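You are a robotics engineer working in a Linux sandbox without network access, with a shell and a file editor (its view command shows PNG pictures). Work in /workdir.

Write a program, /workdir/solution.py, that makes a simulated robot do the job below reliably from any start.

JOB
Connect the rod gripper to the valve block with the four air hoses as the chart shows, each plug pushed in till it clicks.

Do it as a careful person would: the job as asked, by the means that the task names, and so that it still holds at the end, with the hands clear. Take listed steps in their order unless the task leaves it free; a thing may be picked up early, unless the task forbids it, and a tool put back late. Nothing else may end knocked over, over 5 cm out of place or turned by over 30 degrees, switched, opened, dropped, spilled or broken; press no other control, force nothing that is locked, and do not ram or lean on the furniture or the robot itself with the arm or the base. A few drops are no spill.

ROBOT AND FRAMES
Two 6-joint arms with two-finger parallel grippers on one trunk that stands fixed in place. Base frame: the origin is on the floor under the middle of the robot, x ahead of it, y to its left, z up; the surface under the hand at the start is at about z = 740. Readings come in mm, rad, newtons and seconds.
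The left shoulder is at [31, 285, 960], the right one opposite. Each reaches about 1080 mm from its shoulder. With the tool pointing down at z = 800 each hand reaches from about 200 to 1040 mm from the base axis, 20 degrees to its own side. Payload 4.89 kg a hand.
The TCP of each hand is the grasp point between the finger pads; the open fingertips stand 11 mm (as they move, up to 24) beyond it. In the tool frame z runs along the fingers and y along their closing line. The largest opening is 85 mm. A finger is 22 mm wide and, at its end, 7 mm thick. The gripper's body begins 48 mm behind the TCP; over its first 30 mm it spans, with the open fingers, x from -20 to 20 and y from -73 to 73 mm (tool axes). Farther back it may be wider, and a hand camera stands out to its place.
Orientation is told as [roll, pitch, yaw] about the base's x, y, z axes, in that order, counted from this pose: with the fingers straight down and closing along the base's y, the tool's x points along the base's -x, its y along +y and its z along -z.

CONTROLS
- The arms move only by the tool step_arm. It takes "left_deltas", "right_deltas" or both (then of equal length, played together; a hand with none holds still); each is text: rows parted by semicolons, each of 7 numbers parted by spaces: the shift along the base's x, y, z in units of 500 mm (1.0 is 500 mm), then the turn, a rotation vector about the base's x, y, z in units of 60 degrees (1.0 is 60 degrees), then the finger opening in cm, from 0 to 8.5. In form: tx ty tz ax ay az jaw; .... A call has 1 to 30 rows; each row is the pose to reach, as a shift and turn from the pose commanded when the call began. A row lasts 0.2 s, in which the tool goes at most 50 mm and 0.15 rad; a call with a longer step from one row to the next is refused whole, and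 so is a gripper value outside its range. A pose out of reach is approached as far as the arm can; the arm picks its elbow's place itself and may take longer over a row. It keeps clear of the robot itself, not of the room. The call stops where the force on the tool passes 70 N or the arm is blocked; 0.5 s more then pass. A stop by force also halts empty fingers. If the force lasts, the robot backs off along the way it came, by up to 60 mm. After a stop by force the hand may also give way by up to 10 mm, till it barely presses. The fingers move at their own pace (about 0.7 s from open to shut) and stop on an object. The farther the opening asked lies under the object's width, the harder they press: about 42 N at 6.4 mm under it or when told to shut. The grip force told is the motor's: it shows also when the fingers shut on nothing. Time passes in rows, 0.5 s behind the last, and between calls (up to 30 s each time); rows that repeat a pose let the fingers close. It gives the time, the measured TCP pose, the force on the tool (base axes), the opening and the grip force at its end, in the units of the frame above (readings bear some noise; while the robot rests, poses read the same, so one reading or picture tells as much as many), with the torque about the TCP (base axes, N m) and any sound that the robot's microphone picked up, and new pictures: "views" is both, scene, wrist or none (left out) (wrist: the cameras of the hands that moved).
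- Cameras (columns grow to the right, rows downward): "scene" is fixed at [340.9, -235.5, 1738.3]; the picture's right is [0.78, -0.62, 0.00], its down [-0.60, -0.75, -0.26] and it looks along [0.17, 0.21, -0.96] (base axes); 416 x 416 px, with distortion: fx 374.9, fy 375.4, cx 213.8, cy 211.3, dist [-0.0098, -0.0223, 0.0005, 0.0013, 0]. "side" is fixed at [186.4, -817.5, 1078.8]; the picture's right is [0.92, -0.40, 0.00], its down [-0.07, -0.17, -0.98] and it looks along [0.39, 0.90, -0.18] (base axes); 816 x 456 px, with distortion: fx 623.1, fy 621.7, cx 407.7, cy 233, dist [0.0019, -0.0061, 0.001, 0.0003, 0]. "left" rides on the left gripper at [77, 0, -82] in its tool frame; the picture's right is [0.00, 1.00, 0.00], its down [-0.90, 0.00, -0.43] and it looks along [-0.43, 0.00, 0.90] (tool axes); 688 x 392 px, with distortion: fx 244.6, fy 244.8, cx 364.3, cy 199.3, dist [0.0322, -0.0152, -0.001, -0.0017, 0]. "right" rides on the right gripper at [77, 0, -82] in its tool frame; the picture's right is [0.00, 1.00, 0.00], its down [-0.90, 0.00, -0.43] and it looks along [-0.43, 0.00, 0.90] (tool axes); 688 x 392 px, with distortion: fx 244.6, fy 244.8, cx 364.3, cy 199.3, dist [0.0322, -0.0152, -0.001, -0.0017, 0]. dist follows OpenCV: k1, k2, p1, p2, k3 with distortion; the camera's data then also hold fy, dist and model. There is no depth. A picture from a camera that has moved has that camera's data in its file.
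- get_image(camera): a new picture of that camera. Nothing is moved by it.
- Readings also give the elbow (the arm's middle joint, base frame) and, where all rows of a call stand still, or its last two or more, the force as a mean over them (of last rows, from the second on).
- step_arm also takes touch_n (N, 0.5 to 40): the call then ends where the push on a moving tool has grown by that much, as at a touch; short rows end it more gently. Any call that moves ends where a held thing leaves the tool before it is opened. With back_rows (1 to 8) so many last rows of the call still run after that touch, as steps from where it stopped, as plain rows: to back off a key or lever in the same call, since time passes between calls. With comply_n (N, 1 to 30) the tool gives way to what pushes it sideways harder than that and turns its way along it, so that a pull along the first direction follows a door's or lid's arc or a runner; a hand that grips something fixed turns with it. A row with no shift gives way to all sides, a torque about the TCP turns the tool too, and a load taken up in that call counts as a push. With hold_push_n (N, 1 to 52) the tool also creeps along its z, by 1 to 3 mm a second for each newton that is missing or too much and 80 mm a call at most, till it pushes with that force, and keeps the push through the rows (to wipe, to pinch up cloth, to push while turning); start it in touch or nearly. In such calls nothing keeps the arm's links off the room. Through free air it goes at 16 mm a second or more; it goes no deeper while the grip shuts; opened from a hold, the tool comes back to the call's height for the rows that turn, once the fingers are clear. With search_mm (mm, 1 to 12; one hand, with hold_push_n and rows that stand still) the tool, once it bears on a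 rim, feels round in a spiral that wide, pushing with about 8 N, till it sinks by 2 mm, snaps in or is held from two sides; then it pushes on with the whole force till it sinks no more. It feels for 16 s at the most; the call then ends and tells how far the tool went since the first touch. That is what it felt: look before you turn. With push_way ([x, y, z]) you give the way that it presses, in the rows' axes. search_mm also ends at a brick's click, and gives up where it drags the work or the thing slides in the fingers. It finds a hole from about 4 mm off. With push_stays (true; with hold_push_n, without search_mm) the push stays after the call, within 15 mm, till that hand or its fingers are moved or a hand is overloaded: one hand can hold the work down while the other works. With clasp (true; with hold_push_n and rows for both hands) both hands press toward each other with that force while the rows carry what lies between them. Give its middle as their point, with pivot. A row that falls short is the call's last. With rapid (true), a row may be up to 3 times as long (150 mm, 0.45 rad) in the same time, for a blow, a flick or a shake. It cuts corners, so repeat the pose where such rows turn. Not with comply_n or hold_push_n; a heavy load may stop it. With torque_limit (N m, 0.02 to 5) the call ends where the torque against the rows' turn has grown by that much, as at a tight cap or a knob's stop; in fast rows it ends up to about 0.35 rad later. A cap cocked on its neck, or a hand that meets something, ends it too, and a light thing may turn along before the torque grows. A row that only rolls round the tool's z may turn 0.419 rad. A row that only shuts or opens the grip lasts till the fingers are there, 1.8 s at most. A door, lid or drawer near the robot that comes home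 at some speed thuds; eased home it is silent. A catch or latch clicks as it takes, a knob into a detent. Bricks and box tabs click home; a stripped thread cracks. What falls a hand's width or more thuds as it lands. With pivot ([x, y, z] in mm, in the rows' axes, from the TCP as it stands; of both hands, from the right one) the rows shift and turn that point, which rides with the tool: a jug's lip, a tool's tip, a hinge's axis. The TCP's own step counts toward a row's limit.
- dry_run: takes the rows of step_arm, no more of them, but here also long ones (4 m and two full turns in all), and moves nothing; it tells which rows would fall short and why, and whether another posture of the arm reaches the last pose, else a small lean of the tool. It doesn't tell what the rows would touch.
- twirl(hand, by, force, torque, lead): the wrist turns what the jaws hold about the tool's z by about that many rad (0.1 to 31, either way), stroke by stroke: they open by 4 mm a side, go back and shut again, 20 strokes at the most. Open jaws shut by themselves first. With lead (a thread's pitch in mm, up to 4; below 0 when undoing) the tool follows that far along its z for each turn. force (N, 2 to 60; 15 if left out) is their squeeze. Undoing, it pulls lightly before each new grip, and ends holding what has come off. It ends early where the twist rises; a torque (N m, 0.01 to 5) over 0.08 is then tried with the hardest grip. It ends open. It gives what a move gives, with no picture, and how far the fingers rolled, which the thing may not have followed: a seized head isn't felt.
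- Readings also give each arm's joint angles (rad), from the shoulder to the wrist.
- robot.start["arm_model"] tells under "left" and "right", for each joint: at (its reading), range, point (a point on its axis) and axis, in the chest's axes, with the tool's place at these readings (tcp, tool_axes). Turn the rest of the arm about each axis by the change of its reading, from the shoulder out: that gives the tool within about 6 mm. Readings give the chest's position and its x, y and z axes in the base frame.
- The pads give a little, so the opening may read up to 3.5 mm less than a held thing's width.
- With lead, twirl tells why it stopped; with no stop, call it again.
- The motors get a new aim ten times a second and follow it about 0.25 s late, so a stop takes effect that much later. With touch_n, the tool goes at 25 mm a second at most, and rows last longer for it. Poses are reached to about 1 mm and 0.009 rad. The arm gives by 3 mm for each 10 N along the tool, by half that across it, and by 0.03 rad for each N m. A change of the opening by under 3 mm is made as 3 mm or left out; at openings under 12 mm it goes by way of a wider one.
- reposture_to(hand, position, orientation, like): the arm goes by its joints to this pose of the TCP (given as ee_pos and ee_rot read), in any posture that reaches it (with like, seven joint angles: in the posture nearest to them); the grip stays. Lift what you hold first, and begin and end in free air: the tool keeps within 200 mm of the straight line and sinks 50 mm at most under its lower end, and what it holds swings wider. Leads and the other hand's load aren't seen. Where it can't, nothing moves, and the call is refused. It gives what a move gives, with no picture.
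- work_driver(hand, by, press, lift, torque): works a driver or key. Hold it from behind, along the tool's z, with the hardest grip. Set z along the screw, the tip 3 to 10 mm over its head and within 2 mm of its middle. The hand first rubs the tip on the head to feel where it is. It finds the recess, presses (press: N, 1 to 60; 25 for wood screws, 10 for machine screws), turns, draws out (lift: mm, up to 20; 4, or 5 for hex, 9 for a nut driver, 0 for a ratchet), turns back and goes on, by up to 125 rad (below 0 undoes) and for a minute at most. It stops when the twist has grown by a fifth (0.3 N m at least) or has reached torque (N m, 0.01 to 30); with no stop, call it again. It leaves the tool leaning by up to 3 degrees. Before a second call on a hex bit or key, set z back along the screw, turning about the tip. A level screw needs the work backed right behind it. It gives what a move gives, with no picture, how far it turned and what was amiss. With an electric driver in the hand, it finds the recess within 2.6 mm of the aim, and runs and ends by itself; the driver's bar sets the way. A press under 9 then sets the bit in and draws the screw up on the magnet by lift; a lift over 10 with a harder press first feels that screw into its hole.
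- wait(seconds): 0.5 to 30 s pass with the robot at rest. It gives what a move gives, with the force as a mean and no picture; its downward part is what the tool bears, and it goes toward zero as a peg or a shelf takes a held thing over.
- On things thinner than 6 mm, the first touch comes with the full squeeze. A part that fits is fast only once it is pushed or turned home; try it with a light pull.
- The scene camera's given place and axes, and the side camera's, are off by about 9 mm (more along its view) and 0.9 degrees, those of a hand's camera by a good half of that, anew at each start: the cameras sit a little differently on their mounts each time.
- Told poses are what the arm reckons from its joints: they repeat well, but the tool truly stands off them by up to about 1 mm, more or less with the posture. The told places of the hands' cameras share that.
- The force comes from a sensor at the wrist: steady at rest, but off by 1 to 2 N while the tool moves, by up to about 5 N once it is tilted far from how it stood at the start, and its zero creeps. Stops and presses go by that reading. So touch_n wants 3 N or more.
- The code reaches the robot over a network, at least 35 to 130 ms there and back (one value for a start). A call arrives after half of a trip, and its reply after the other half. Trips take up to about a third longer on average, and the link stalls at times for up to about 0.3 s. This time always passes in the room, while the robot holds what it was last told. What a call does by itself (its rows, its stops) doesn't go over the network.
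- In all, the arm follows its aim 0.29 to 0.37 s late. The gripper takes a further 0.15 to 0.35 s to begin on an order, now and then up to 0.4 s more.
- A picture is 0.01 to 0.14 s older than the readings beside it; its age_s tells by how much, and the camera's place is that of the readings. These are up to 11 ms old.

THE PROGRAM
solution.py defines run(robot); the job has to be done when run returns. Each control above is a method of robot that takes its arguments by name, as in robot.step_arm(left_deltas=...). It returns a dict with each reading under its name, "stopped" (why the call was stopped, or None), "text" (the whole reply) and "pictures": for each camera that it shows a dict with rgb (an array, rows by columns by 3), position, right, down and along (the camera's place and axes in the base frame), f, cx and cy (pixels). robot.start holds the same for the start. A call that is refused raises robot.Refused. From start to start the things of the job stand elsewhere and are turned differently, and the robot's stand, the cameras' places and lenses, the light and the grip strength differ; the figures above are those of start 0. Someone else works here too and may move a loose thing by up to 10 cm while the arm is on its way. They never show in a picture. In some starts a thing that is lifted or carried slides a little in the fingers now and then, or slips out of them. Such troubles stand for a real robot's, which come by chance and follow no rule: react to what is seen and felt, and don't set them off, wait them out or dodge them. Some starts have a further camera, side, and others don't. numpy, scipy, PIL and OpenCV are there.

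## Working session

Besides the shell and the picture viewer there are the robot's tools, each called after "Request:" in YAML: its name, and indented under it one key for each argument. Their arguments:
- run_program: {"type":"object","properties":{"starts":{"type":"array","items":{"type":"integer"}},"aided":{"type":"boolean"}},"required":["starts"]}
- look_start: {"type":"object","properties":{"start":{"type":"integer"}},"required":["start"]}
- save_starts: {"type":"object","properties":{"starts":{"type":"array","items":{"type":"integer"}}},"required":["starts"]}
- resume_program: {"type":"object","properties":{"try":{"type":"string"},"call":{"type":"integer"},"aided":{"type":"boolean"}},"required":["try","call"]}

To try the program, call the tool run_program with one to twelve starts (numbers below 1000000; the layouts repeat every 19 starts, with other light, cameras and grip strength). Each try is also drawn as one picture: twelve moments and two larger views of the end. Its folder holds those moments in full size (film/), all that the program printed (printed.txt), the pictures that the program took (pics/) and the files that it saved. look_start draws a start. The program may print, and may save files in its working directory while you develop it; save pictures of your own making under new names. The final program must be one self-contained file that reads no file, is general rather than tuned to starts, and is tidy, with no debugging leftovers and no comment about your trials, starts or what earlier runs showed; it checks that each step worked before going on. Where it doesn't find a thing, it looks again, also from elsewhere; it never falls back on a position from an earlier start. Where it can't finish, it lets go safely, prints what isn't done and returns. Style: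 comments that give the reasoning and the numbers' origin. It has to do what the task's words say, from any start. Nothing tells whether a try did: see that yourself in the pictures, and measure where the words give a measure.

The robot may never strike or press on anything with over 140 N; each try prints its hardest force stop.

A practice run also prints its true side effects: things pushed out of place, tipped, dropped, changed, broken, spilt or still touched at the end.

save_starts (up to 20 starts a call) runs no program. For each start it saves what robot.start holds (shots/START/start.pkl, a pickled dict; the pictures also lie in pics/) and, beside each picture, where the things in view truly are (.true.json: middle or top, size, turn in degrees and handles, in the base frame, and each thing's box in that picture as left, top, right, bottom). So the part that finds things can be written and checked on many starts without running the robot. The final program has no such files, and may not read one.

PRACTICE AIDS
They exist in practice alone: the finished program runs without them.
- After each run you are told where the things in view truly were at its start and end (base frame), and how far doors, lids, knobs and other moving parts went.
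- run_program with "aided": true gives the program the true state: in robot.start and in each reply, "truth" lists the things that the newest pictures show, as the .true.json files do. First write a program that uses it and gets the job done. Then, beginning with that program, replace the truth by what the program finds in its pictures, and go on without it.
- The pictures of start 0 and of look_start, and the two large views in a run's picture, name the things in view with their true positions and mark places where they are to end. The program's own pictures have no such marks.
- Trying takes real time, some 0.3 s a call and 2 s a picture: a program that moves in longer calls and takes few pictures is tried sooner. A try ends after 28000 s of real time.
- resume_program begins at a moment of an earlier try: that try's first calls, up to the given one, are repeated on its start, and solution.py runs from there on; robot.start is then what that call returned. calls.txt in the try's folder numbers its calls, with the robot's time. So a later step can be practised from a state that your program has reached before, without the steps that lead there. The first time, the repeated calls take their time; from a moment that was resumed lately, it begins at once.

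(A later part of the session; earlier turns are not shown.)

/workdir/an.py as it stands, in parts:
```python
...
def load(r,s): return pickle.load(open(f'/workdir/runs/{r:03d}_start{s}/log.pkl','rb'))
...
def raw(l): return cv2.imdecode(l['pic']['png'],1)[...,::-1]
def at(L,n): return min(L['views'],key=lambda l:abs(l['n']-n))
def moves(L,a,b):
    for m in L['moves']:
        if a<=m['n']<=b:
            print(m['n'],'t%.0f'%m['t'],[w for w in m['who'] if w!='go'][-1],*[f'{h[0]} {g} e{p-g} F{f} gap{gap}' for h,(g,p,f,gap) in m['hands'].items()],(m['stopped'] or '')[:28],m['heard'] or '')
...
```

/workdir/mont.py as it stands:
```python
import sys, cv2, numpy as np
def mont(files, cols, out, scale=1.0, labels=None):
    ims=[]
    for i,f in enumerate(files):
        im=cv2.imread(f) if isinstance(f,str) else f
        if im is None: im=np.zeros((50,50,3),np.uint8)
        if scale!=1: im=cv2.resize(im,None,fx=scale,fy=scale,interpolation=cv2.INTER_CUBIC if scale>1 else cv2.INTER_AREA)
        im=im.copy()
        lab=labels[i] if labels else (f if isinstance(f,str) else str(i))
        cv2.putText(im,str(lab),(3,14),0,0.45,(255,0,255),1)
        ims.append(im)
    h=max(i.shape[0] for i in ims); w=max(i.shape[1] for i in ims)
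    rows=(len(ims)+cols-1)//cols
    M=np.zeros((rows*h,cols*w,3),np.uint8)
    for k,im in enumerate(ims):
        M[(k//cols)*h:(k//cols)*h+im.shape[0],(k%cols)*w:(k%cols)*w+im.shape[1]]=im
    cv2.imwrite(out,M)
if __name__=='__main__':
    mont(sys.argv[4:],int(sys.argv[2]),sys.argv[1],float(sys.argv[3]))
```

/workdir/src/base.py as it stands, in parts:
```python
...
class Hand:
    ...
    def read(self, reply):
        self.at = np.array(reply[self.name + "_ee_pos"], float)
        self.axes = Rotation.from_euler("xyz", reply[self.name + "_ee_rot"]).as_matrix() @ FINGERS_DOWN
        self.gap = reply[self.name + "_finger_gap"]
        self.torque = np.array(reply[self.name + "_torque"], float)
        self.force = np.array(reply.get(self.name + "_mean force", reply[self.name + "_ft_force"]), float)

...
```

Request:
run_program:
  starts: [0,1,2,3,4,7,8,9,15,16,17,18]
  aided: true

```text
start 0: the program ran to its end; ended at 704 s after 560 calls; force stops 0; side effects: none; picture: runs/012_start0/film.png
truly, at the start (base frame, mm): blue air hose middle [420.0, -87.0, 745.0]; blue hose plug middle [552.0, -45.0, 747.0], turned -82.0 degrees; blue hose plug middle [553.0, -92.0, 747.0], turned -81.0 degrees; yellow air hose middle [499.0, 233.0, 743.0]; yellow hose plug middle [634.0, 217.0, 747.0], turned -106.0 degrees; yellow hose plug middle [623.0, 176.0, 747.0], turned -106.0 degrees; red air hose middle [435.0, 65.0, 743.0]; red hose plug middle [569.0, 40.0, 747.0], turned -109.0 degrees; red hose plug middle [555.0, 0.0, 747.0], turned -109.0 degrees; black air hose middle [455.0, -151.0, 745.0]; black hose plug middle [582.0, -194.0, 747.0], turned -117.0 degrees; black hose plug middle [573.0, -210.0, 747.0], turned -109.0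 degrees; hose chart middle [896.0, -37.0, 928.0], turned -87.0 degrees
truly, at the end (base frame, mm): blue air hose middle [555.0, -55.0, 779.0]; blue hose plug middle [656.0, 118.0, 786.0], turned -86.0 degrees; blue hose plug middle [656.0, -182.0, 785.0], turned -89.0 degrees; yellow air hose middle [528.0, -11.0, 766.0]; yellow hose plug middle [657.0, 81.0, 786.0], turned -90.0 degrees; yellow hose plug middle [657.0, -105.0, 786.0], turned -91.0 degrees; red air hose middle [541.0, -92.0, 773.0]; red hose plug middle [656.0, 43.0, 786.0], turned -90.0 degrees; red hose plug middle [657.0, -219.0, 786.0], turned -91.0 degrees; black air hose middle [505.0, -273.0, 755.0]; black hose plug middle [303.0, -316.0, 747.0], turned 92.0 degrees; black hose plug middle [657.0, -143.0, 786.0], turned -90.0 degrees; hose chart middle [896.0, -37.0, 928.0], turned -87.0 degrees
Stopped: dev cap
seated 7

start 1: the program ran to its end; ended at 703 s after 559 calls; force stops 0; side effects: none; picture: runs/012_start1/film.png
truly, at the start (base frame, mm): blue air hose middle [461.0, -104.0, 745.0]; blue hose plug middle [597.0, -100.0, 747.0], turned -97.0 degrees; blue hose plug middle [591.0, -141.0, 747.0], turned -98.0 degrees; yellow air hose middle [409.0, 173.0, 743.0]; yellow hose plug middle [534.0, 120.0, 747.0], turned -122.0 degrees; yellow hose plug middle [512.0, 84.0, 747.0], turned -122.0 degrees; red air hose middle [455.0, -43.0, 745.0]; red hose plug middle [588.0, -8.0, 747.0], turned -84.0 degrees; red hose plug middle [589.0, -48.0, 747.0], turned -83.0 degrees; black air hose middle [380.0, -224.0, 743.0]; black hose plug middle [515.0, -229.0, 747.0], turned -101.0 degrees; black hose plug middle [507.0, -270.0, 747.0], turned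 -101.0 degrees; hose chart middle [890.0, 65.0, 928.0], turned -85.0 degrees
truly, at the end (base frame, mm): blue air hose middle [545.0, -31.0, 763.0]; blue hose plug middle [657.0, 118.0, 786.0], turned -89.0 degrees; blue hose plug middle [657.0, -181.0, 785.0], turned -91.0 degrees; yellow air hose middle [528.0, -12.0, 765.0]; yellow hose plug middle [657.0, 81.0, 786.0], turned -90.0 degrees; yellow hose plug middle [657.0, -105.0, 786.0], turned -90.0 degrees; red air hose middle [538.0, -89.0, 764.0]; red hose plug middle [657.0, 43.0, 786.0], turned -89.0 degrees; red hose plug middle [657.0, -219.0, 786.0], turned -91.0 degrees; black air hose middle [419.0, -199.0, 770.0]; black hose plug middle [217.0, -259.0, 664.0], turned 8.0 degrees; black hose plug middle [657.0, -143.0, 786.0], turned -123.0 degrees; hose chart middle [890.0, 65.0, 928.0], turned -85.0 degrees
Stopped: dev cap
seated 7

start 2: the program crashed; ended at 139 s after 113 calls; force stops 0; side effects: none; picture: runs/012_start2/film.png
truly, at the start (base frame, mm): blue air hose middle [320.0, -156.0, 746.0]; blue hose plug middle [438.0, -115.0, 747.0], turned -62.0 degrees; blue hose plug middle [460.0, -150.0, 747.0], turned -63.0 degrees; yellow air hose middle [364.0, 203.0, 743.0]; yellow hose plug middle [484.0, 139.0, 747.0], turned -127.0 degrees; yellow hose plug middle [458.0, 105.0, 747.0], turned -127.0 degrees; red air hose middle [308.0, -8.0, 743.0]; red hose plug middle [439.0, 28.0, 747.0], turned -84.0 degrees; red hose plug middle [444.0, -14.0, 747.0], turned -84.0 degrees; black air hose middle [266.0, -218.0, 743.0]; black hose plug middle [391.0, -200.0, 747.0], turned -95.0 degrees; black hose plug middle [408.0, -233.0, 747.0], turned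 -90.0 degrees; hose chart middle [799.0, -80.0, 928.0], turned -86.0 degrees
truly, at the end (base frame, mm): blue air hose middle [408.0, 98.0, 754.0]; blue hose plug middle [557.0, 118.0, 786.0], turned -88.0 degrees; blue hose plug middle [484.0, -39.0, 749.0], turned -119.0 degrees; yellow air hose middle [364.0, 203.0, 743.0]; yellow hose plug middle [484.0, 139.0, 747.0], turned -127.0 degrees; yellow hose plug middle [458.0, 105.0, 747.0], turned -127.0 degrees; red air hose middle [506.0, -23.0, 787.0]; red hose plug middle [557.0, 44.0, 786.0], turned -94.0 degrees; red hose plug middle [556.0, -218.0, 786.0], turned -96.0 degrees; black air hose middle [266.0, -218.0, 743.0]; black hose plug middle [391.0, -200.0, 747.0], turned -95.0 degrees; black hose plug middle [408.0, -233.0, 747.0], turned -90.0 degrees; hose chart middle [799.0, -80.0, 928.0], turned -86.0 degrees
Traceback (most recent call last):
  File "solution.py", line 1194, in run
    _run(_Spy(robot))
    ~~~~^^^^^^^^^^^^^
  File "solution.py", line 1133, in run
    job.work()
    ~~~~~~~~^^
  File "solution.py", line 1124, in work
    self.connect(colour, plugs)
    ~~~~~~~~~~~~^^^^^^^^^^^^^^^
  File "solution.py", line 1078, in connect
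    if not hand.holding and not self.fetch(hand, colour, ends[hand]):
                                ~~~~~~~~~~^^^^^^^^^^^^^^^^^^^^^^^^^^
  File "solution.py", line 981, in fetch
    if self.grasp(hand, colour, plug, ground.eye, left, opening):
       ~~~~~~~~~~^^^^^^^^^^^^^^^^^^^^^^^^^^^^^^^^^^^^^^^^^^^^^^^
  File "solution.py", line 910, in grasp
    self.rise(hand, CARRY)
    ~~~~~~~~~^^^^^^^^^^^^^
  File "solution.py", line 701, in rise
    self.go(hand, [*hand.aim[0][:2], height], step=12 if hand.holding else 45)
    ~~~~~~~^^^^^^^^^^^^^^^^^^^^^^^^^^^^^^^^^^^^^^^^^^^^^^^^^^^^^^^^^^^^^^^^^^^
  File "solution.py", line 697, in go
    return self.arms.move({hand: (at, axes)}, **options)
           ~~~~~~~~~~~~~~^^^^^^^^^^^^^^^^^^^^^^^^^^^^^^^
  File "solution.py", line 1166, in move
    s = _move(self, goals, **kw); r = self.robot.last
  File "solution.py", line 153, in move
    return self.move(goals, step, rest, **options)
           ~~~~~~~~~^^^^^^^^^^^^^^^^^^^^^^^^^^^^^^
TypeError: move() takes 2 positional arguments but 4 were given

start 3: the program ran to its end; ended at 701 s after 560 calls; force stops 0; side effects: red hose is still touched; picture: runs/012_start3/film.png
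truly, at the start (base frame, mm): blue air hose middle [333.0, 21.0, 743.0]; blue hose plug middle [453.0, 61.0, 747.0], turned -85.0 degrees; blue hose plug middle [471.0, 44.0, 747.0], turned -75.0 degrees; yellow air hose middle [341.0, 288.0, 743.0]; yellow hose plug middle [476.0, 298.0, 747.0], turned -95.0 degrees; yellow hose plug middle [473.0, 256.0, 747.0], turned -95.0 degrees; red air hose middle [344.0, 174.0, 745.0]; red hose plug middle [474.0, 174.0, 748.0], turned 96.0 degrees; red hose plug middle [449.0, 100.0, 747.0], turned 51.0 degrees; black air hose middle [315.0, -103.0, 743.0]; black hose plug middle [434.0, -38.0, 747.0], turned -70.0 degrees; black hose plug middle [448.0, -78.0, 747.0], turned -70.0 degrees; hose chart middle [846.0, 98.0, 928.0], turned -91.0 degrees
truly, at the end (base frame, mm): blue air hose middle [522.0, 117.0, 768.0]; blue hose plug middle [607.0, -31.0, 786.0], turned -91.0 degrees; blue hose plug middle [607.0, 268.0, 786.0], turned -87.0 degrees; yellow air hose middle [478.0, 139.0, 767.0]; yellow hose plug middle [607.0, 231.0, 786.0], turned -90.0 degrees; yellow hose plug middle [607.0, 45.0, 786.0], turned -90.0 degrees; red air hose middle [450.0, -19.0, 765.0]; red hose plug middle [607.0, -69.0, 786.0], turned 89.0 degrees; red hose plug middle [429.0, -111.0, 748.0], turned -9.0 degrees; black air hose middle [477.0, 84.0, 765.0]; black hose plug middle [607.0, 155.0, 786.0], turned -90.0 degrees; black hose plug middle [607.0, 7.0, 786.0], turned -90.0 degrees; hose chart middle [846.0, 98.0, 928.0], turned -91.0 degrees
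Stopped: dev cap
seated 7

start 4: the program ran to its end; ended at 700 s after 519 calls; force stops 0; side effects: none; picture: runs/012_start4/film.png
truly, at the start (base frame, mm): blue air hose middle [413.0, -36.0, 748.0]; blue hose plug middle [552.0, -32.0, 747.0], turned -96.0 degrees; blue hose plug middle [537.0, -92.0, 747.0], turned -105.0 degrees; yellow air hose middle [392.0, 222.0, 743.0]; yellow hose plug middle [523.0, 186.0, 747.0], turned -114.0 degrees; yellow hose plug middle [505.0, 148.0, 747.0], turned -114.0 degrees; red air hose middle [404.0, -9.0, 743.0]; red hose plug middle [519.0, 63.0, 747.0], turned -65.0 degrees; red hose plug middle [522.0, 48.0, 747.0], turned -54.0 degrees; black air hose middle [476.0, -203.0, 743.0]; black hose plug middle [605.0, -242.0, 747.0], turned -115.0 degrees; black hose plug middle [587.0, -280.0, 747.0], turned -115.0 degrees; hose chart middle [825.0, -82.0, 928.0], turned -93.0 degrees
truly, at the end (base frame, mm): blue air hose middle [494.0, 20.0, 763.0]; blue hose plug middle [606.0, 168.0, 786.0], turned -87.0 degrees; blue hose plug middle [606.0, -130.0, 786.0], turned -93.0 degrees; yellow air hose middle [394.0, 160.0, 756.0]; yellow hose plug middle [607.0, 131.0, 786.0], turned -90.0 degrees; yellow hose plug middle [215.0, 46.0, 738.0], turned 127.0 degrees; red air hose middle [488.0, -38.0, 764.0]; red hose plug middle [607.0, 93.0, 786.0], turned -89.0 degrees; red hose plug middle [607.0, -169.0, 786.0], turned -91.0 degrees; black air hose middle [477.0, -17.0, 765.0]; black hose plug middle [607.0, 55.0, 786.0], turned -90.0 degrees; black hose plug middle [607.0, -93.0, 786.0], turned -90.0 degrees; hose chart middle [825.0, -82.0, 928.0], turned -93.0 degrees
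Stopped: dev cap
seated 7

start 7: the program ran to its end; ended at 558 s after 418 calls; force stops 0; side effects: none; picture: runs/012_start7/film.png
truly, at the start (base frame, mm): blue air hose middle [273.0, 8.0, 743.0]; blue hose plug middle [408.0, 51.0, 747.0], turned -84.0 degrees; blue hose plug middle [406.0, -32.0, 747.0], turned -94.0 degrees; yellow air hose middle [370.0, 230.0, 743.0]; yellow hose plug middle [504.0, 251.0, 747.0], turned -90.0 degrees; yellow hose plug middle [504.0, 209.0, 747.0], turned -90.0 degrees; red air hose middle [333.0, 20.0, 745.0]; red hose plug middle [460.0, 75.0, 747.0], turned -78.0 degrees; red hose plug middle [474.0, -4.0, 747.0], turned -90.0 degrees; black air hose middle [353.0, -230.0, 743.0]; black hose plug middle [487.0, -209.0, 747.0], turned -90.0 degrees; black hose plug middle [487.0, -251.0, 747.0], turned -90.0 degrees; hose chart middle [787.0, -28.0, 928.0], turned -95.0 degrees
truly, at the end (base frame, mm): blue air hose middle [445.0, 19.0, 763.0]; blue hose plug middle [557.0, 169.0, 786.0], turned -89.0 degrees; blue hose plug middle [557.0, -131.0, 786.0], turned -91.0 degrees; yellow air hose middle [428.0, 39.0, 770.0]; yellow hose plug middle [557.0, 131.0, 786.0], turned -90.0 degrees; yellow hose plug middle [557.0, -55.0, 786.0], turned -91.0 degrees; red air hose middle [442.0, -21.0, 764.0]; red hose plug middle [557.0, 93.0, 786.0], turned -90.0 degrees; red hose plug middle [556.0, -168.0, 786.0], turned -93.0 degrees; black air hose middle [427.0, -21.0, 765.0]; black hose plug middle [557.0, 55.0, 786.0], turned -89.0 degrees; black hose plug middle [556.0, -93.0, 786.0], turned -90.0 degrees; hose chart middle [787.0, -28.0, 928.0], turned -95.0 degrees
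seated 8

start 8: the program ran to its end; ended at 517 s after 388 calls; force stops 0; side effects: none; picture: runs/012_start8/film.png
truly, at the start (base frame, mm): blue air hose middle [301.0, -3.0, 743.0]; blue hose plug middle [425.0, 52.0, 747.0], turned -75.0 degrees; blue hose plug middle [436.0, 11.0, 747.0], turned -75.0 degrees; yellow air hose middle [356.0, 242.0, 743.0]; yellow hose plug middle [491.0, 252.0, 747.0], turned -95.0 degrees; yellow hose plug middle [488.0, 210.0, 747.0], turned -95.0 degrees; red air hose middle [343.0, 149.0, 743.0]; red hose plug middle [478.0, 165.0, 747.0], turned -92.0 degrees; red hose plug middle [476.0, 123.0, 747.0], turned -92.0 degrees; black air hose middle [384.0, -50.0, 743.0]; black hose plug middle [509.0, 8.0, 747.0], turned -84.0 degrees; black hose plug middle [513.0, -34.0, 747.0], turned -84.0 degrees; hose chart middle [776.0, -10.0, 928.0], turned -92.0 degrees
truly, at the end (base frame, mm): blue air hose middle [444.0, 69.0, 770.0]; blue hose plug middle [557.0, 218.0, 786.0], turned -88.0 degrees; blue hose plug middle [557.0, -81.0, 786.0], turned -91.0 degrees; yellow air hose middle [428.0, 89.0, 770.0]; yellow hose plug middle [557.0, 181.0, 786.0], turned -90.0 degrees; yellow hose plug middle [557.0, -5.0, 786.0], turned -90.0 degrees; red air hose middle [437.0, 11.0, 767.0]; red hose plug middle [557.0, 142.0, 786.0], turned -89.0 degrees; red hose plug middle [557.0, -119.0, 786.0], turned -91.0 degrees; black air hose middle [428.0, 17.0, 761.0]; black hose plug middle [557.0, 105.0, 785.0], turned -90.0 degrees; black hose plug middle [557.0, -43.0, 786.0], turned -90.0 degrees; hose chart middle [776.0, -10.0, 928.0], turned -92.0 degrees
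seated 8

start 9: the program ran to its end; ended at 459 s after 363 calls; force stops 0; side effects: none; picture: runs/012_start9/film.png
truly, at the start (base frame, mm): blue air hose middle [370.0, -47.0, 743.0]; blue hose plug middle [501.0, -89.0, 747.0], turned -118.0 degrees; blue hose plug middle [480.0, -120.0, 747.0], turned -111.0 degrees; yellow air hose middle [408.0, 152.0, 743.0]; yellow hose plug middle [543.0, 139.0, 747.0], turned -104.0 degrees; yellow hose plug middle [532.0, 98.0, 747.0], turned -104.0 degrees; red air hose middle [412.0, 15.0, 746.0]; red hose plug middle [546.0, 46.0, 747.0], turned -83.0 degrees; red hose plug middle [545.0, 10.0, 747.0], turned -82.0 degrees; black air hose middle [486.0, -168.0, 743.0]; black hose plug middle [601.0, -96.0, 747.0], turned -67.0 degrees; black hose plug middle [617.0, -135.0, 747.0], turned -67.0 degrees
truly, at the end (base frame, mm): blue air hose middle [544.0, -31.0, 770.0]; blue hose plug middle [657.0, 118.0, 785.0], turned -89.0 degrees; blue hose plug middle [657.0, -181.0, 786.0], turned -91.0 degrees; yellow air hose middle [528.0, -11.0, 770.0]; yellow hose plug middle [657.0, 81.0, 786.0], turned -90.0 degrees; yellow hose plug middle [657.0, -105.0, 786.0], turned -90.0 degrees; red air hose middle [537.0, -88.0, 766.0]; red hose plug middle [657.0, 43.0, 786.0], turned -89.0 degrees; red hose plug middle [657.0, -219.0, 786.0], turned -90.0 degrees; black air hose middle [527.0, -71.0, 763.0]; black hose plug middle [657.0, 5.0, 786.0], turned -89.0 degrees; black hose plug middle [657.0, -143.0, 786.0], turned -90.0 degrees; hose chart middle [871.0, -81.0, 928.0], turned -90.0 degrees
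seated 8

start 15: the program ran to its end; ended at 619 s after 450 calls; force stops 1, the hardest at 83 N; side effects: none; picture: runs/012_start15/film.png
truly, at the start (base frame, mm): blue air hose middle [400.0, -10.0, 746.0]; blue hose plug middle [545.0, -11.0, 749.0], turned -104.0 degrees; blue hose plug middle [503.0, -109.0, 747.0], turned -120.0 degrees; yellow air hose middle [512.0, 351.0, 743.0]; yellow hose plug middle [648.0, 363.0, 747.0], turned -94.0 degrees; yellow hose plug middle [645.0, 321.0, 747.0], turned -94.0 degrees; red air hose middle [431.0, -36.0, 745.0]; red hose plug middle [524.0, 69.0, 747.0], turned -50.0 degrees; red hose plug middle [554.0, 19.0, 747.0], turned -56.0 degrees; black air hose middle [523.0, -222.0, 743.0]; black hose plug middle [655.0, -193.0, 747.0], turned -87.0 degrees; black hose plug middle [657.0, -235.0, 747.0], turned -87.0 degrees; hose chart middle [833.0, 90.0, 928.0], turned -92.0 degrees
truly, at the end (base frame, mm): blue air hose middle [494.0, 69.0, 769.0]; blue hose plug middle [607.0, 218.0, 786.0], turned -89.0 degrees; blue hose plug middle [607.0, -81.0, 786.0], turned -91.0 degrees; yellow air hose middle [479.0, 92.0, 764.0]; yellow hose plug middle [607.0, 181.0, 786.0], turned -90.0 degrees; yellow hose plug middle [607.0, -5.0, 786.0], turned -90.0 degrees; red air hose middle [487.0, 11.0, 766.0]; red hose plug middle [607.0, 143.0, 786.0], turned -89.0 degrees; red hose plug middle [607.0, -119.0, 786.0], turned -91.0 degrees; black air hose middle [455.0, 37.0, 756.0]; black hose plug middle [607.0, 105.0, 786.0], turned -90.0 degrees; black hose plug middle [534.0, -117.0, 747.0], turned -139.0 degrees; hose chart middle [833.0, 90.0, 928.0], turned -92.0 degrees
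seated 7

start 16: the program ran to its end; ended at 527 s after 390 calls; force stops 0; side effects: none; picture: runs/012_start16/film.png
truly, at the start (base frame, mm): blue air hose middle [357.0, -19.0, 743.0]; blue hose plug middle [492.0, -18.0, 747.0], turned -99.0 degrees; blue hose plug middle [486.0, -59.0, 747.0], turned -99.0 degrees; yellow air hose middle [441.0, 214.0, 746.0]; yellow hose plug middle [566.0, 259.0, 747.0], turned -79.0 degrees; yellow hose plug middle [574.0, 241.0, 747.0], turned -71.0 degrees; red air hose middle [359.0, 131.0, 745.0]; red hose plug middle [487.0, 123.0, 747.0], turned -107.0 degrees; red hose plug middle [492.0, 91.0, 747.0], turned -96.0 degrees; black air hose middle [382.0, -219.0, 743.0]; black hose plug middle [517.0, -223.0, 747.0], turned -101.0 degrees; black hose plug middle [510.0, -265.0, 747.0], turned -101.0 degrees; hose chart middle [807.0, -10.0, 928.0], turned -93.0 degrees
truly, at the end (base frame, mm): blue air hose middle [457.0, -8.0, 767.0]; blue hose plug middle [556.0, 168.0, 786.0], turned -86.0 degrees; blue hose plug middle [557.0, -131.0, 786.0], turned -90.0 degrees; yellow air hose middle [434.0, 20.0, 772.0]; yellow hose plug middle [557.0, 130.0, 786.0], turned -89.0 degrees; yellow hose plug middle [557.0, -54.0, 786.0], turned -93.0 degrees; red air hose middle [446.0, -41.0, 762.0]; red hose plug middle [557.0, 92.0, 786.0], turned -89.0 degrees; red hose plug middle [557.0, -169.0, 786.0], turned -92.0 degrees; black air hose middle [436.0, -55.0, 770.0]; black hose plug middle [557.0, 55.0, 786.0], turned -89.0 degrees; black hose plug middle [557.0, -93.0, 786.0], turned -90.0 degrees; hose chart middle [807.0, -10.0, 928.0], turned -93.0 degrees
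seated 8

start 17: the program crashed; ended at 406 s after 324 calls; force stops 0; side effects: none; picture: runs/012_start17/film.png
truly, at the start (base frame, mm): blue air hose middle [389.0, -154.0, 745.0]; blue hose plug middle [523.0, -148.0, 747.0], turned 95.0 degrees; blue hose plug middle [510.0, -189.0, 749.0], turned 69.0 degrees; yellow air hose middle [379.0, 201.0, 743.0]; yellow hose plug middle [508.0, 159.0, 747.0], turned -117.0 degrees; yellow hose plug middle [489.0, 121.0, 747.0], turned -117.0 degrees; red air hose middle [419.0, -36.0, 743.0]; red hose plug middle [536.0, 34.0, 747.0], turned -67.0 degrees; red hose plug middle [551.0, -4.0, 747.0], turned -67.0 degrees; black air hose middle [448.0, -349.0, 743.0]; black hose plug middle [568.0, -286.0, 747.0], turned -71.0 degrees; black hose plug middle [582.0, -326.0, 747.0], turned -71.0 degrees; hose chart middle [838.0, -57.0, 928.0], turned -90.0 degrees
truly, at the end (base frame, mm): blue air hose middle [257.0, -15.0, 742.0]; blue hose plug middle [383.0, 27.0, 747.0], turned 112.0 degrees; blue hose plug middle [376.0, -62.0, 749.0], turned 68.0 degrees; yellow air hose middle [479.0, -6.0, 765.0]; yellow hose plug middle [607.0, 81.0, 786.0], turned -90.0 degrees; yellow hose plug middle [606.0, -105.0, 786.0], turned -92.0 degrees; red air hose middle [487.0, -83.0, 763.0]; red hose plug middle [607.0, 42.0, 786.0], turned -88.0 degrees; red hose plug middle [606.0, -218.0, 786.0], turned -93.0 degrees; black air hose middle [448.0, -349.0, 743.0]; black hose plug middle [568.0, -286.0, 747.0], turned -71.0 degrees; black hose plug middle [582.0, -326.0, 747.0], turned -71.0 degrees
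Traceback (most recent call last):
  File "solution.py", line 1194, in run
    _run(_Spy(robot))
    ~~~~^^^^^^^^^^^^^
  File "solution.py", line 1133, in run
    job.work()
    ~~~~~~~~^^
  File "solution.py", line 1124, in work
    self.connect(colour, plugs)
    ~~~~~~~~~~~~^^^^^^^^^^^^^^^
  File "solution.py", line 1078, in connect
    if not hand.holding and not self.fetch(hand, colour, ends[hand]):
                                ~~~~~~~~~~^^^^^^^^^^^^^^^^^^^^^^^^^^
  File "solution.py", line 981, in fetch
    if self.grasp(hand, colour, plug, ground.eye, left, opening):
       ~~~~~~~~~~^^^^^^^^^^^^^^^^^^^^^^^^^^^^^^^^^^^^^^^^^^^^^^^
  File "solution.py", line 910, in grasp
    self.rise(hand, CARRY)
    ~~~~~~~~~^^^^^^^^^^^^^
  File "solution.py", line 701, in rise
    self.go(hand, [*hand.aim[0][:2], height], step=12 if hand.holding else 45)
    ~~~~~~~^^^^^^^^^^^^^^^^^^^^^^^^^^^^^^^^^^^^^^^^^^^^^^^^^^^^^^^^^^^^^^^^^^^
  File "solution.py", line 697, in go
    return self.arms.move({hand: (at, axes)}, **options)
           ~~~~~~~~~~~~~~^^^^^^^^^^^^^^^^^^^^^^^^^^^^^^^
  File "solution.py", line 1166, in move
    s = _move(self, goals, **kw); r = self.robot.last
  File "solution.py", line 153, in move
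    return self.move(goals, step, rest, **options)
           ~~~~~~~~~^^^^^^^^^^^^^^^^^^^^^^^^^^^^^^
TypeError: move() takes 2 positional arguments but 4 were given

start 18: the program ran to its end; ended at 702 s after 638 calls; force stops 0; side effects: none; picture: runs/012_start18/film.png
truly, at the start (base frame, mm): blue air hose middle [478.0, -143.0, 743.0]; blue hose plug middle [610.0, -109.0, 747.0], turned -85.0 degrees; blue hose plug middle [613.0, -151.0, 747.0], turned -85.0 degrees; yellow air hose middle [490.0, 173.0, 745.0]; yellow hose plug middle [619.0, 156.0, 749.0], turned 89.0 degrees; yellow hose plug middle [611.0, 120.0, 747.0], turned 63.0 degrees; red air hose middle [530.0, 82.0, 743.0]; red hose plug middle [657.0, 45.0, 747.0], turned -116.0 degrees; red hose plug middle [651.0, 17.0, 747.0], turned -111.0 degrees; black air hose middle [564.0, -342.0, 743.0]; black hose plug middle [699.0, -333.0, 747.0], turned -95.0 degrees; black hose plug middle [696.0, -375.0, 747.0], turned -95.0 degrees; hose chart middle [960.0, -85.0, 928.0], turned -88.0 degrees
truly, at the end (base frame, mm): blue air hose middle [601.0, -99.0, 766.0]; blue hose plug middle [707.0, 68.0, 786.0], turned -87.0 degrees; blue hose plug middle [707.0, -231.0, 786.0], turned -89.0 degrees; yellow air hose middle [306.0, -184.0, 728.0]; yellow hose plug middle [430.0, -234.0, 747.0], turned 71.0 degrees; yellow hose plug middle [387.0, -273.0, 747.0], turned 37.0 degrees; red air hose middle [589.0, -130.0, 764.0]; red hose plug middle [707.0, -7.0, 786.0], turned -90.0 degrees; red hose plug middle [707.0, -269.0, 786.0], turned -91.0 degrees; black air hose middle [576.0, -122.0, 766.0]; black hose plug middle [707.0, -45.0, 786.0], turned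 -89.0 degrees; black hose plug middle [707.0, -193.0, 786.0], turned -90.0 degrees
Stopped: dev cap
seated 6
```

```bash
cd /workdir && cp -r src src_v2 && cat > st.py <<'E'
import sys,re,glob,collections
r=sys.argv[1]
for d in sorted(glob.glob(f'runs/{int(r):03d}_start*'),key=lambda d:int(d.split('start')[1])):
    N=open(d+'/notes.txt').read().splitlines()
    seq=''
    for l in N:
        w=l.split()
        if len(w)<3: continue
        if w[1]=='!!': seq+='!' if 'left the tool' not in l else 'S'; continue
        k=w[2]
        if k=='hose': seq+=' '+w[3][:3].upper()+':'
        elif k=='pushed': seq+='+' if 'snap' in l else 'j'
        else: seq+=dict(plug='.',hover='h',held='G',missed='x',pull='P',before='i',entered='').get(k,'?')
    print(d.split('start')[1],seq)
E
python3 st.py 12; grep -h '!!' runs/012_start*/notes.txt | cut -c1-150 | head -30; grep -h before runs/012_start*/notes.txt | awk '{print $6,$7,$9}' | tr -d 'tiper[]' | awk '{if($1>2||$1<-2||$2>1.8||$2<-1.8||$3>1||$3<-5) printf "%s | ",$0; n++} END{print n}'
```

```text
0  BLU:.hG.hGi+ijj+ RED:.hG.Px.hGij+i+ YEL:.P.P.P.P.h.hGij+ YEL:.hGij+ BLA:.Px.Px.Px.Px.Px.P.hG!ij+ BLA:.Px.Px.Px.Px.Px BLA:.Px.Px.Px.Px.Px
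1  RED:.hG.hGij+ij+ BLU:.P.hG.hGi+ij+ YEL:.hG.hGij+i+ BLA:.P.P.P.P.P.h.h.hGij+ BLA:.Px.Px.Px.Px.Px BLA:.Px.Px.Px.Px.Px BLA:.Px.Px.Px.Px.P
2  RED:.hG.hGi+ij+ BLU:.hGi+ BLU:.hG
3  RED:.hGij+ RED:.P! BLU:.P.P.hG.ijj+ BLU:.P.hGij+ BLA:.P.hG.hGi+i+ RED:.P! YEL:.P.P.h.P.hG.hGi+ij+ RED:.P! RED:.P! RED:.P! RED:.P! RED:.P! RED:.P.P
4  BLU:.hG.Px.hGij+ij+ RED:.P.P.P.P.h YEL:.P.P.P.P.P.hGij+ RED:.hG.hGi+i+ BLA:.P.P.P.P.P BLA:.h.h.h.hG.hGi+i+ YEL:.P
7  RED:.hG.hGijj+ij+ BLU:.hG.hGi+ij+ BLA:.P.P.P.P.P.hGij+ BLA:.hGij+ YEL:.P.P.P.P.P.hGij+ YEL:.hGij+
8  BLA:.hG.P.hGij+i+ RED:.hG.hGij+i+ BLU:.P.hG.hx.P.hGi+ij+ YEL:.P.P.P.P.P.hGij+ YEL:.P.hGi+
9  BLA:.hG.hGi+ij+ RED:.hG.hGi+i+ BLU:.P.P.hG.P.hGijj+ij+ YEL:.P.P.P.Px..hGi+ YEL:.hGi+
15  RED:.hG.hGi+i+ BLU:.P.hGijj+ BLU:.P.P.hGi+ YEL:.P.P.P.P.P.hG!i+ YEL:.hGij+ BLA:!.P.hG.i+ BLA: BLA: BLA: BLA: BLA: BLA: BLA: BLA: BLA: BLA:
16  BLU:.hG.hGi+ij+ RED:.hG.Px.hGijj+ij+ BLA:.P.P.P.P.P.hGij+ BLA:.hGi+ YEL:.P.P.P.hGijj+ YEL:.hGi+
17  RED:.hG.hGi+i+ YEL:.P.P.P.Px.hG.hGi+i+ BLU:.P.P.P.P.P.Px.P.hG
18  BLU:.hG.hGi+ij+ RED:.P.hG.P.hGij+i+ YEL:.P.P.P.P.Px BLA:.P.P.P.Px.hG!!i+ BLA:.hGi+ YEL:.Px.Px..Px. YEL:.!h!!.!. YEL:.!h!!.!. YEL:.!h!!.!. YEL:.!h!!.!. YEL:
378 !! ['look_down', 'travel', 'go'] stopped fell short heard None
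292 !! ['look_down', 'travel', 'go'] stopped fell short heard None
340 !! ['look_down', 'travel', 'go'] stopped stopped in row 14 (left hand): the force on the tool passed its limit at 83 N (the readings are from afte
342 !! ['look_down', 'travel', 'go'] stopped fell short heard None
344 !! ['give_way', 'rise', 'go'] stopped fell short heard None
477 !! ['grasp', 'travel', 'go'] stopped fell short heard None
481 !! ['travel', 'give_way', 'go'] stopped fell short heard None
482 !! ['look_down', 'travel', 'go'] stopped fell short heard None
495 !! ['travel', 'rise', 'go'] stopped fell short heard None
519 !! ['grasp', 'travel', 'go'] stopped fell short heard None
523 !! ['travel', 'give_way', 'go'] stopped fell short heard None
524 !! ['look_down', 'travel', 'go'] stopped fell short heard None
537 !! ['travel', 'rise', 'go'] stopped fell short heard None
561 !! ['grasp', 'travel', 'go'] stopped fell short heard None
565 !! ['travel', 'give_way', 'go'] stopped fell short heard None
566 !! ['look_down', 'travel', 'go'] stopped fell short heard None
578 !! ['travel', 'rise', 'go'] stopped fell short heard None
602 !! ['grasp', 'travel', 'go'] stopped fell short heard None
606 !! ['travel', 'give_way', 'go'] stopped fell short heard None
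607 !! ['look_down', 'travel', 'go'] stopped fell short heard None
620 !! ['travel', 'rise', 'go'] stopped fell short heard None
73 !! ['look_down', 'travel', 'go'] stopped None heard thud
282 !! ['look_down', 'travel', 'go'] stopped None heard thud
423 !! ['look_down', 'travel', 'go'] stopped None heard thud
448 !! ['look_down', 'travel', 'go'] stopped None heard thud
473 !! ['look_down', 'travel', 'go'] stopped None heard thud
498 !! ['look_down', 'travel', 'go'] stopped None heard thud
523 !! ['look_down', 'travel', 'go'] stopped None heard thud
-0.5 2.8 4 | 0.9 1.1 2 | 0.5 -1.8 -7 | -1.2 2.6 5 | 2.2 0.2 0 | 2.8 -0.2 0 | -0.7 2.1 4 | -0.8 2.8 4 | 2.5 1.6 2 | 80
```

```bash
cd /workdir && grep -v 'entered\|before\|held' runs/012_start7/notes.txt | sed -n '18,62p' | cut -c1-170
```

```text
112 t148 pushed 0 [-0.4, 1.3] 14.16 [-20.5, -1.1, -0.5] [-2.0, 38.0, -5.0] snap
120 t156 hose black (487.2 -250.6 -1 s0.97) (487.1 -209.0 -1 s0.97) {'yellow': 231, 'black': 380}
124 t161 plug black left (487.2 -209.5 0 s0.97) 5.41 0.25 20.50
128 t161 pull black right (487.2 -209.5 0 s0.97) 2 14.00 [-80.0, 50.0, 0.0]
141 t183 plug black left (410.9 -144.8 27 s0.99) 4.94 0.00 22.00
145 t183 pull black right (410.9 -144.8 27 s0.99) 2 14.00 [-85.0, 45.0, 0.0]
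158 t205 plug black left (320.1 -83.4 60 s0.99) 4.80 0.00 22.00
162 t205 pull black right (320.1 -83.4 60 s0.99) 2 14.00 [-25.0, 90.0, 0.0]
177 t229 plug black left (290.0 9.3 70 s0.99) 4.79 0.25 21.50
181 t229 pull black right (290.0 9.3 70 s0.99) 2 14.00 [-20.0, 55.0, 0.0]
195 t250 plug black left (265.6 65.3 80 s1.00) 5.11 0.00 21.00
199 t250 pull black right (265.6 65.3 80 s1.00) 2 13.00 [-15.0, 55.0, 0.0]
212 t274 plug black right (429.8 -200.3 -27 s0.99) 4.76 -0.25 21.50
217 t279 hover black (429.8 -200.3 -27 s0.99) (429.8 -200.3 -28 s0.94) -0.02 0.04
234 t309 pushed 0 [0.1, 0.7] 9.43 [-17.2, 0.1, 0.2] [-9.0, 47.0, 5.0] 
235 t311 pushed 0 [0.1, 0.7] 13.73 [-18.3, -0.9, -0.4] [-4.0, 36.0, 4.0] snap
242 t318 hose black (375.6 -79.1 63 s0.92) {'yellow': 231, 'black': 179}
246 t326 plug black left (374.6 -81.0 64 s0.95) 3.83 -0.50 22.00
250 t330 hover black (374.6 -81.0 64 s0.95) (375.6 -81.5 60 s0.80) -0.00 1.09
261 t348 pushed 0 [0.6, 0.9] 8.18 [-18.2, 0.1, -0.0] [-1.0, 27.0, 0.0] 
262 t350 pushed 0 [0.7, 0.9] 12.62 [-18.5, 0.4, -1.1] [6.0, 25.0, 1.0] snap
269 t358 hose yellow (503.5 209.5 2 s0.93) (503.3 251.5 1 s0.92) {'yellow': 380}
273 t362 plug yellow right (504.3 209.7 1 s0.97) 5.34 0.00 21.00
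277 t362 pull yellow left (504.3 209.7 1 s0.97) 2 14.00 [-80.0, -50.0, 0.0]
290 t384 plug yellow right (434.7 144.9 -25 s0.97) 4.80 0.00 22.00
294 t384 pull yellow left (434.7 144.9 -25 s0.97) 2 14.50 [-80.0, -50.0, 0.0]
307 t406 plug yellow right (379.9 78.3 -54 s0.97) 4.91 0.00 22.00
311 t406 pull yellow left (379.9 78.3 -54 s0.97) 2 14.50 [-80.0, -55.0, 0.0]
326 t430 plug yellow right (296.0 16.1 -76 s0.98) 5.01 0.00 21.00
330 t430 pull yellow left (296.0 16.1 -76 s0.98) 2 14.00 [-25.0, -50.0, 0.0]
344 t452 plug yellow right (267.6 -34.5 -83 s0.98) 4.97 -0.25 21.50
348 t452 pull yellow left (267.6 -34.5 -83 s0.98) 2 14.00 [-15.0, -55.0, 0.0]
361 t475 plug yellow left (469.2 231.0 26 s0.97) 4.87 -0.25 21.50
366 t480 hover yellow (469.2 231.0 26 s0.97) (469.8 230.3 26 s0.96) 0.10 0.87
383 t509 pushed 0 [0.2, 1.8] 8.85 [-18.4, 1.7, 0.9] [-3.0, 29.0, 1.0] 
384 t511 pushed 0 [0.9, 2.1] 12.88 [-20.2, -1.2, 0.2] [3.0, 16.0, -1.0] snap
391 t519 hose yellow (361.1 42.4 -71 s0.93) {'yellow': 43}
395 t526 plug yellow right (362.2 42.1 -68 s0.97) 4.86 -0.25 21.50
399 t530 hover yellow (362.2 42.1 -68 s0.97) (362.1 41.4 -70 s0.98) 1.01 0.25
410 t548 pushed 0 [0.1, 0.8] 8.91 [-18.6, 0.5, 1.3] [-13.0, 46.0, -3.0] 
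411 t550 pushed 0 [0.3, 1.2] 13.37 [-20.8, -0.2, -1.4] [-2.0, 50.0, 0.0] snap
```

```bash
cd /workdir && grep -h 'pushed' runs/012_start*/notes.txt | tr -d '[],' | awk '{k=($NF=="snap")?"snap":"no"; if(k=="no") printf "%s d%.1f F%.0f z%.0f| ", $4,$7,-$8,$10; } END{print ""}'; grep -h 'entered' runs/012_start*/notes.txt | awk '{printf "%.1f ",$4}'; echo; grep -h 'pushed.*snap' runs/012_start*/notes.txt | tr -d '[],' | awk '{printf "%.0f/%.0f ",$7,-$8}'
```

```text
0 d7.4 F25 z3| 0 d9.7 F28 z-1| 0 d8.5 F20 z4| 0 d9.5 F18 z3| 0 d8.1 F19 z1| 0 d8.8 F19 z1| 0 d8.6 F18 z3| 0 d9.0 F20 z2| 0 d8.9 F19 z-0| 0 d9.0 F18 z3| 0 d8.0 F19 z-0| 0 d6.4 F29 z5| 0 d6.5 F32 z1| 0 d7.8 F18 z2| 0 d9.0 F17 z3| 0 d7.0 F24 z4| 0 d7.3 F30 z2| 0 d8.5 F19 z3| 0 d8.7 F18 z2| 0 d7.3 F20 z1| 0 d8.3 F28 z3| 0 d8.3 F19 z1| 0 d8.3 F20 z2| 0 d8.8 F19 z2| 0 d8.7 F19 z0| 0 d7.8 F24 z2| 0 d9.4 F27 z0| 0 d8.8 F20 z-0| 0 d8.6 F20 z2| 0 d8.2 F20 z1| 0 d8.3 F18 z0| 0 d9.1 F19 z3| 0 d7.3 F27 z4| 0 d7.4 F30 z1| 0 d9.7 F19 z1| 0 d9.8 F18 z3| 0 d9.4 F17 z0| 0 d8.2 F18 z-0| 0 d8.8 F18 z1| 0 d8.9 F19 z1| 0 d7.9 F19 z-1| 0 d8.4 F15 z-2| 0 d8.8 F18 z1| 0 d10.0 F20 z1| 0 d9.4 F18 z1| 0 d8.2 F22 z3| 0 d9.0 F30 z3| 0 d8.8 F21 z2| 
4.2 4.5 3.8 5.6 4.4 3.6 4.1 4.0 4.6 6.0 4.1 4.4 5.5 3.5 5.3 5.4 4.6 5.3 5.0 3.3 4.6 5.5 4.2 4.2 4.0 4.0 4.8 3.8 5.3 5.2 5.0 4.5 4.8 5.9 3.6 3.6 5.3 5.7 5.4 5.4 4.0 5.3 3.9 4.5 4.1 4.2 5.4 4.6 4.2 4.1 4.0 4.3 5.6 5.3 4.3 5.5 5.3 4.9 5.7 4.7 4.4 3.9 4.4 4.2 3.6 5.9 3.0 5.1 4.5 4.0 5.1 5.2 5.4 4.3 5.2 5.7 4.7 4.4 6.4 5.5 
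12/13 14/21 12/20 12/14 14/22 12/19 13/21 13/20 15/14 13/14 13/20 13/21 12/17 12/20 12/13 12/13 13/14 12/16 12/14 12/20 11/15 12/13 13/19 13/14 12/21 13/19 11/13 12/18 12/12 12/15 12/13 11/14 11/13 13/16 12/22 12/21 12/14 12/15 12/14 12/14 13/23 12/14 13/17 14/21 13/20 11/12 12/14 11/16 13/18 13/18 13/18 13/21 12/14 12/14 10/16 12/14 12/19 14/23 12/14 14/20 14/18 13/18 13/20 13/21 12/20 13/15 13/16 12/13 13/12 13/19 14/20 12/13 12/11 13/21 12/14 13/16 14/17 13/21 13/13 12/13 
```

```bash
cd /workdir && grep -n 'dry_run' runs/012_start7/calls.txt | sed -n '8,14p' | cut -c1-420; python3 - <<'E'
import pickle,numpy as np
st=pickle.load(open('shots/0/start.pkl','rb'))
m=st['arm_model']['left']; print(type(m), m if len(str(m))<2500 else str(m)[:2500])
E
```

```text
89:89 112.7 s dry_run
121:121 159.6 s dry_run
122:122 159.7 s dry_run
125:125 162.0 s dry_run
126:126 162.2 s dry_run
127:127 162.3 s dry_run
128:128 162.4 s dry_run
<class 'dict'> {'at': [0.21223, 0.04922, 0.0, 1.64689, 1.69629, 1.5708, 0.21171], 'range': [[-2.96706, 2.96706], [-1.65806, 1.95477], [0.0, 0.0], [0.03491, 2.86234], [-1.15192, 4.76475], [-2.96706, 2.96706], [-3.05433, 3.05433]], 'point': [[60.0, 420.0, 0.0], [30.9, 285.1, 0.0], [30.9, 285.1, 0.0], [79.0, 408.8, 424.5], [459.2, 326.8, 375.5], [432.4, 202.7, 375.5], [530.2, 181.6, 275.5]], 'axis': [[0.0, 0.0, -1.0], [0.2106, 0.9776, 0.0], [0.0, 0.0, 0.0], [0.2106, 0.9776, 0.0], [-0.2106, -0.9776, 0.0], [0.9776, -0.2106, 0.0001], [-0.0001, 0.0, 1.0]], 'slides': [False, False, False, False, False, False, False], 'tcp': [530.2, 181.6, 133.4], 'tool_axes': [[-1.0, 0.0006, -0.0001], [0.0006, 1.0, 0.0], [0.0001, 0.0, -1.0]]}
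```

```bash
cd /workdir && python3 - <<'E'
from an import *
L=load(12,15); moves(L,333,344)
for n in (335,345): l=at(L,n); print(l['n'],l['cam'],l['tool'][0],l['other'][0],l['other'][3])
print(*[n[:150] for n in L['notes'] if n.split()[0].isdigit() and 330<int(n.split()[0])<392 and 'entered' not in n],sep='\n')
L=load(12,18); moves(L,474,483)
print(*[n[:150] for n in L['notes'] if 460<int(n.split()[0])<484],sep='\n')
E
```

```text
335 t457 overview l [605.7 349.6 980.3] e[-0.5  0.2  0.1] F[ 0.2  0.6 -0.3] gap85.2 r [ 605.  -250.4  980.3] e[-0.4 -0.1  0.7] F[ 0.6 -1.9  0.4] gap84.8  
339 t463 give_way r [ 555.3 -452.   980.3] e[-0.   0.4  0.1] F[0.1 0.4 0. ] gap84.8  
340 t466 travel l [ 670.  -192.   904.8] e[-6.6 58.6  8.2] F[ 1.2  3.2 -0.1] gap34.0 stopped in row 14 (left hand 
344 t468 rise l [ 663.4 -133.4  930. ] e[ 0.2 -2.8 -1.4] F[-0.1 -0.8 -0.5] gap12.4  
334 right [ 534.6 -110.3  980.6] [534.7 209.4 980.2] False
341 left [ 663.4 -133.4  913. ] [ 555.1 -451.2  980.8] False
337 t457 hose black (653.3 -193.0 3 s0.95) (355.2 -657.2 166 s0.75) {'black': 850}
340 !! ['look_down', 'travel', 'go'] stopped stopped in row 14 (left hand): the force on the tool passed its limit at 83 N (the readings are from afte
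341 t466 plug black left (654.5 -191.2 3 s0.98) 5.25 0.00 21.00
343 t466 pull black left (654.5 -191.2 3 s0.98) 9 13.00 [-115.0, 45.0, 0.0]
358 t493 plug black left (543.8 -146.3 3 s0.99) 5.22 0.25 20.50
361 t495 hover black (543.8 -146.3 3 s0.99) (543.1 -146.2 4 s0.98) -1.13 0.22
364 t501 held black left tiperr[1.9 0.2] pitch 0 739.80 14.00
369 t507 plug black right (234.5 -440.5 108 s0.92) 1.69 0.00 25.00
373 t514 before black left tiperr[2.0 0.7] pitch 0
376 t519 pushed 0 [-0.1, 1.7] 10.83 [-15.3, 1.5, -0.6] [12.0, 22.0, 5.0] snap
384 t529 hose black (534.0 -114.9 -53 s0.87) {'black': 265}
391 t539 hose black (533.8 -115.3 -53 s0.87) {'black': 415}
474 t596 give_way r [ 635.  -665.2  980.7] e[-0.4  0.4 -0.1] F[ 0.  -0.1  0.1] gap85.2  
475 t597 rise l [ 455.2 -240.6  930. ] e[-0.  0.  0.] F[ 0.2 -0.2  1.7] gap24.0  
476 t600 travel l [ 315.6 -435.2  930. ] e[-0.2  0.1 -0.2] F[ 0.1 -0.2  0.9] gap24.0  
477 t601 travel l [ 315.6 -435.2  803.2] e[ 0.2  0.4 22.5] F[ 0.8 -0.6  0.5] gap23.5 fell short 
481 t602 give_way r [ 635.  -711.4  980.7] e[ 0.3 45.7  0.1] F[-0.3  0.1  0.3] gap85.2 fell short 
482 t604 travel l [ 377.9 -451.4  884.5] e[-12.8   4.  -11.5] F[-0.1 -0.3  0.3] gap24.0 fell short 
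468 t587 hose yellow (430.4 -233.9 -18 s0.88) (387.9 -272.0 -52 s0.71) {'yellow': 702}
472 t594 plug yellow left (313.4 -448.8 -100 s0.83) 0.72 -0.25 24.50
477 !! ['grasp', 'travel', 'go'] stopped fell short heard None
478 t601 hover yellow (313.4 -448.8 -100 s0.83) (313.4 -448.8 -100 s0.00) 0.00 0.00
481 !! ['travel', 'give_way', 'go'] stopped fell short heard None
482 !! ['look_down', 'travel', 'go'] stopped fell short heard None
483 t604 plug yellow left (264.9 -637.2 -80 s0.79) 2.22 0.50 24.00
```

```bash
cd /workdir && python3 - <<'E'
s=open('an.py').read()
s+='''
def rawv(r,s,ns,cols=2,scale=1):
    L=load(r,s); ls=[at(L,n) for n in ns]
    mont([np.ascontiguousarray(raw(l)[::-1,::-1]) for l in ls],cols,'v/a.png',scale,[f"{s} {l['n']} {l['cam']} {l['who'][-2:]}" for l in ls])
def rawm(items,cols=2,scale=1):
    ims=[];labs=[]
    for r,s,n in items:
        l=at(load(r,s),n); ims.append(np.ascontiguousarray(raw(l)[::-1,::-1])); labs.append(f"{s} {l['n']} {l['cam']} {l['who'][-2:-1]}")
    mont(ims,cols,'v/a.png',scale,labs)
'''
open('an.py','w').write(s)
from an import *
rawm([(12,15,334),(12,15,337),(12,15,369),(12,15,388),(12,18,472),(12,18,483)])
E
```

```text
(no output)
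```

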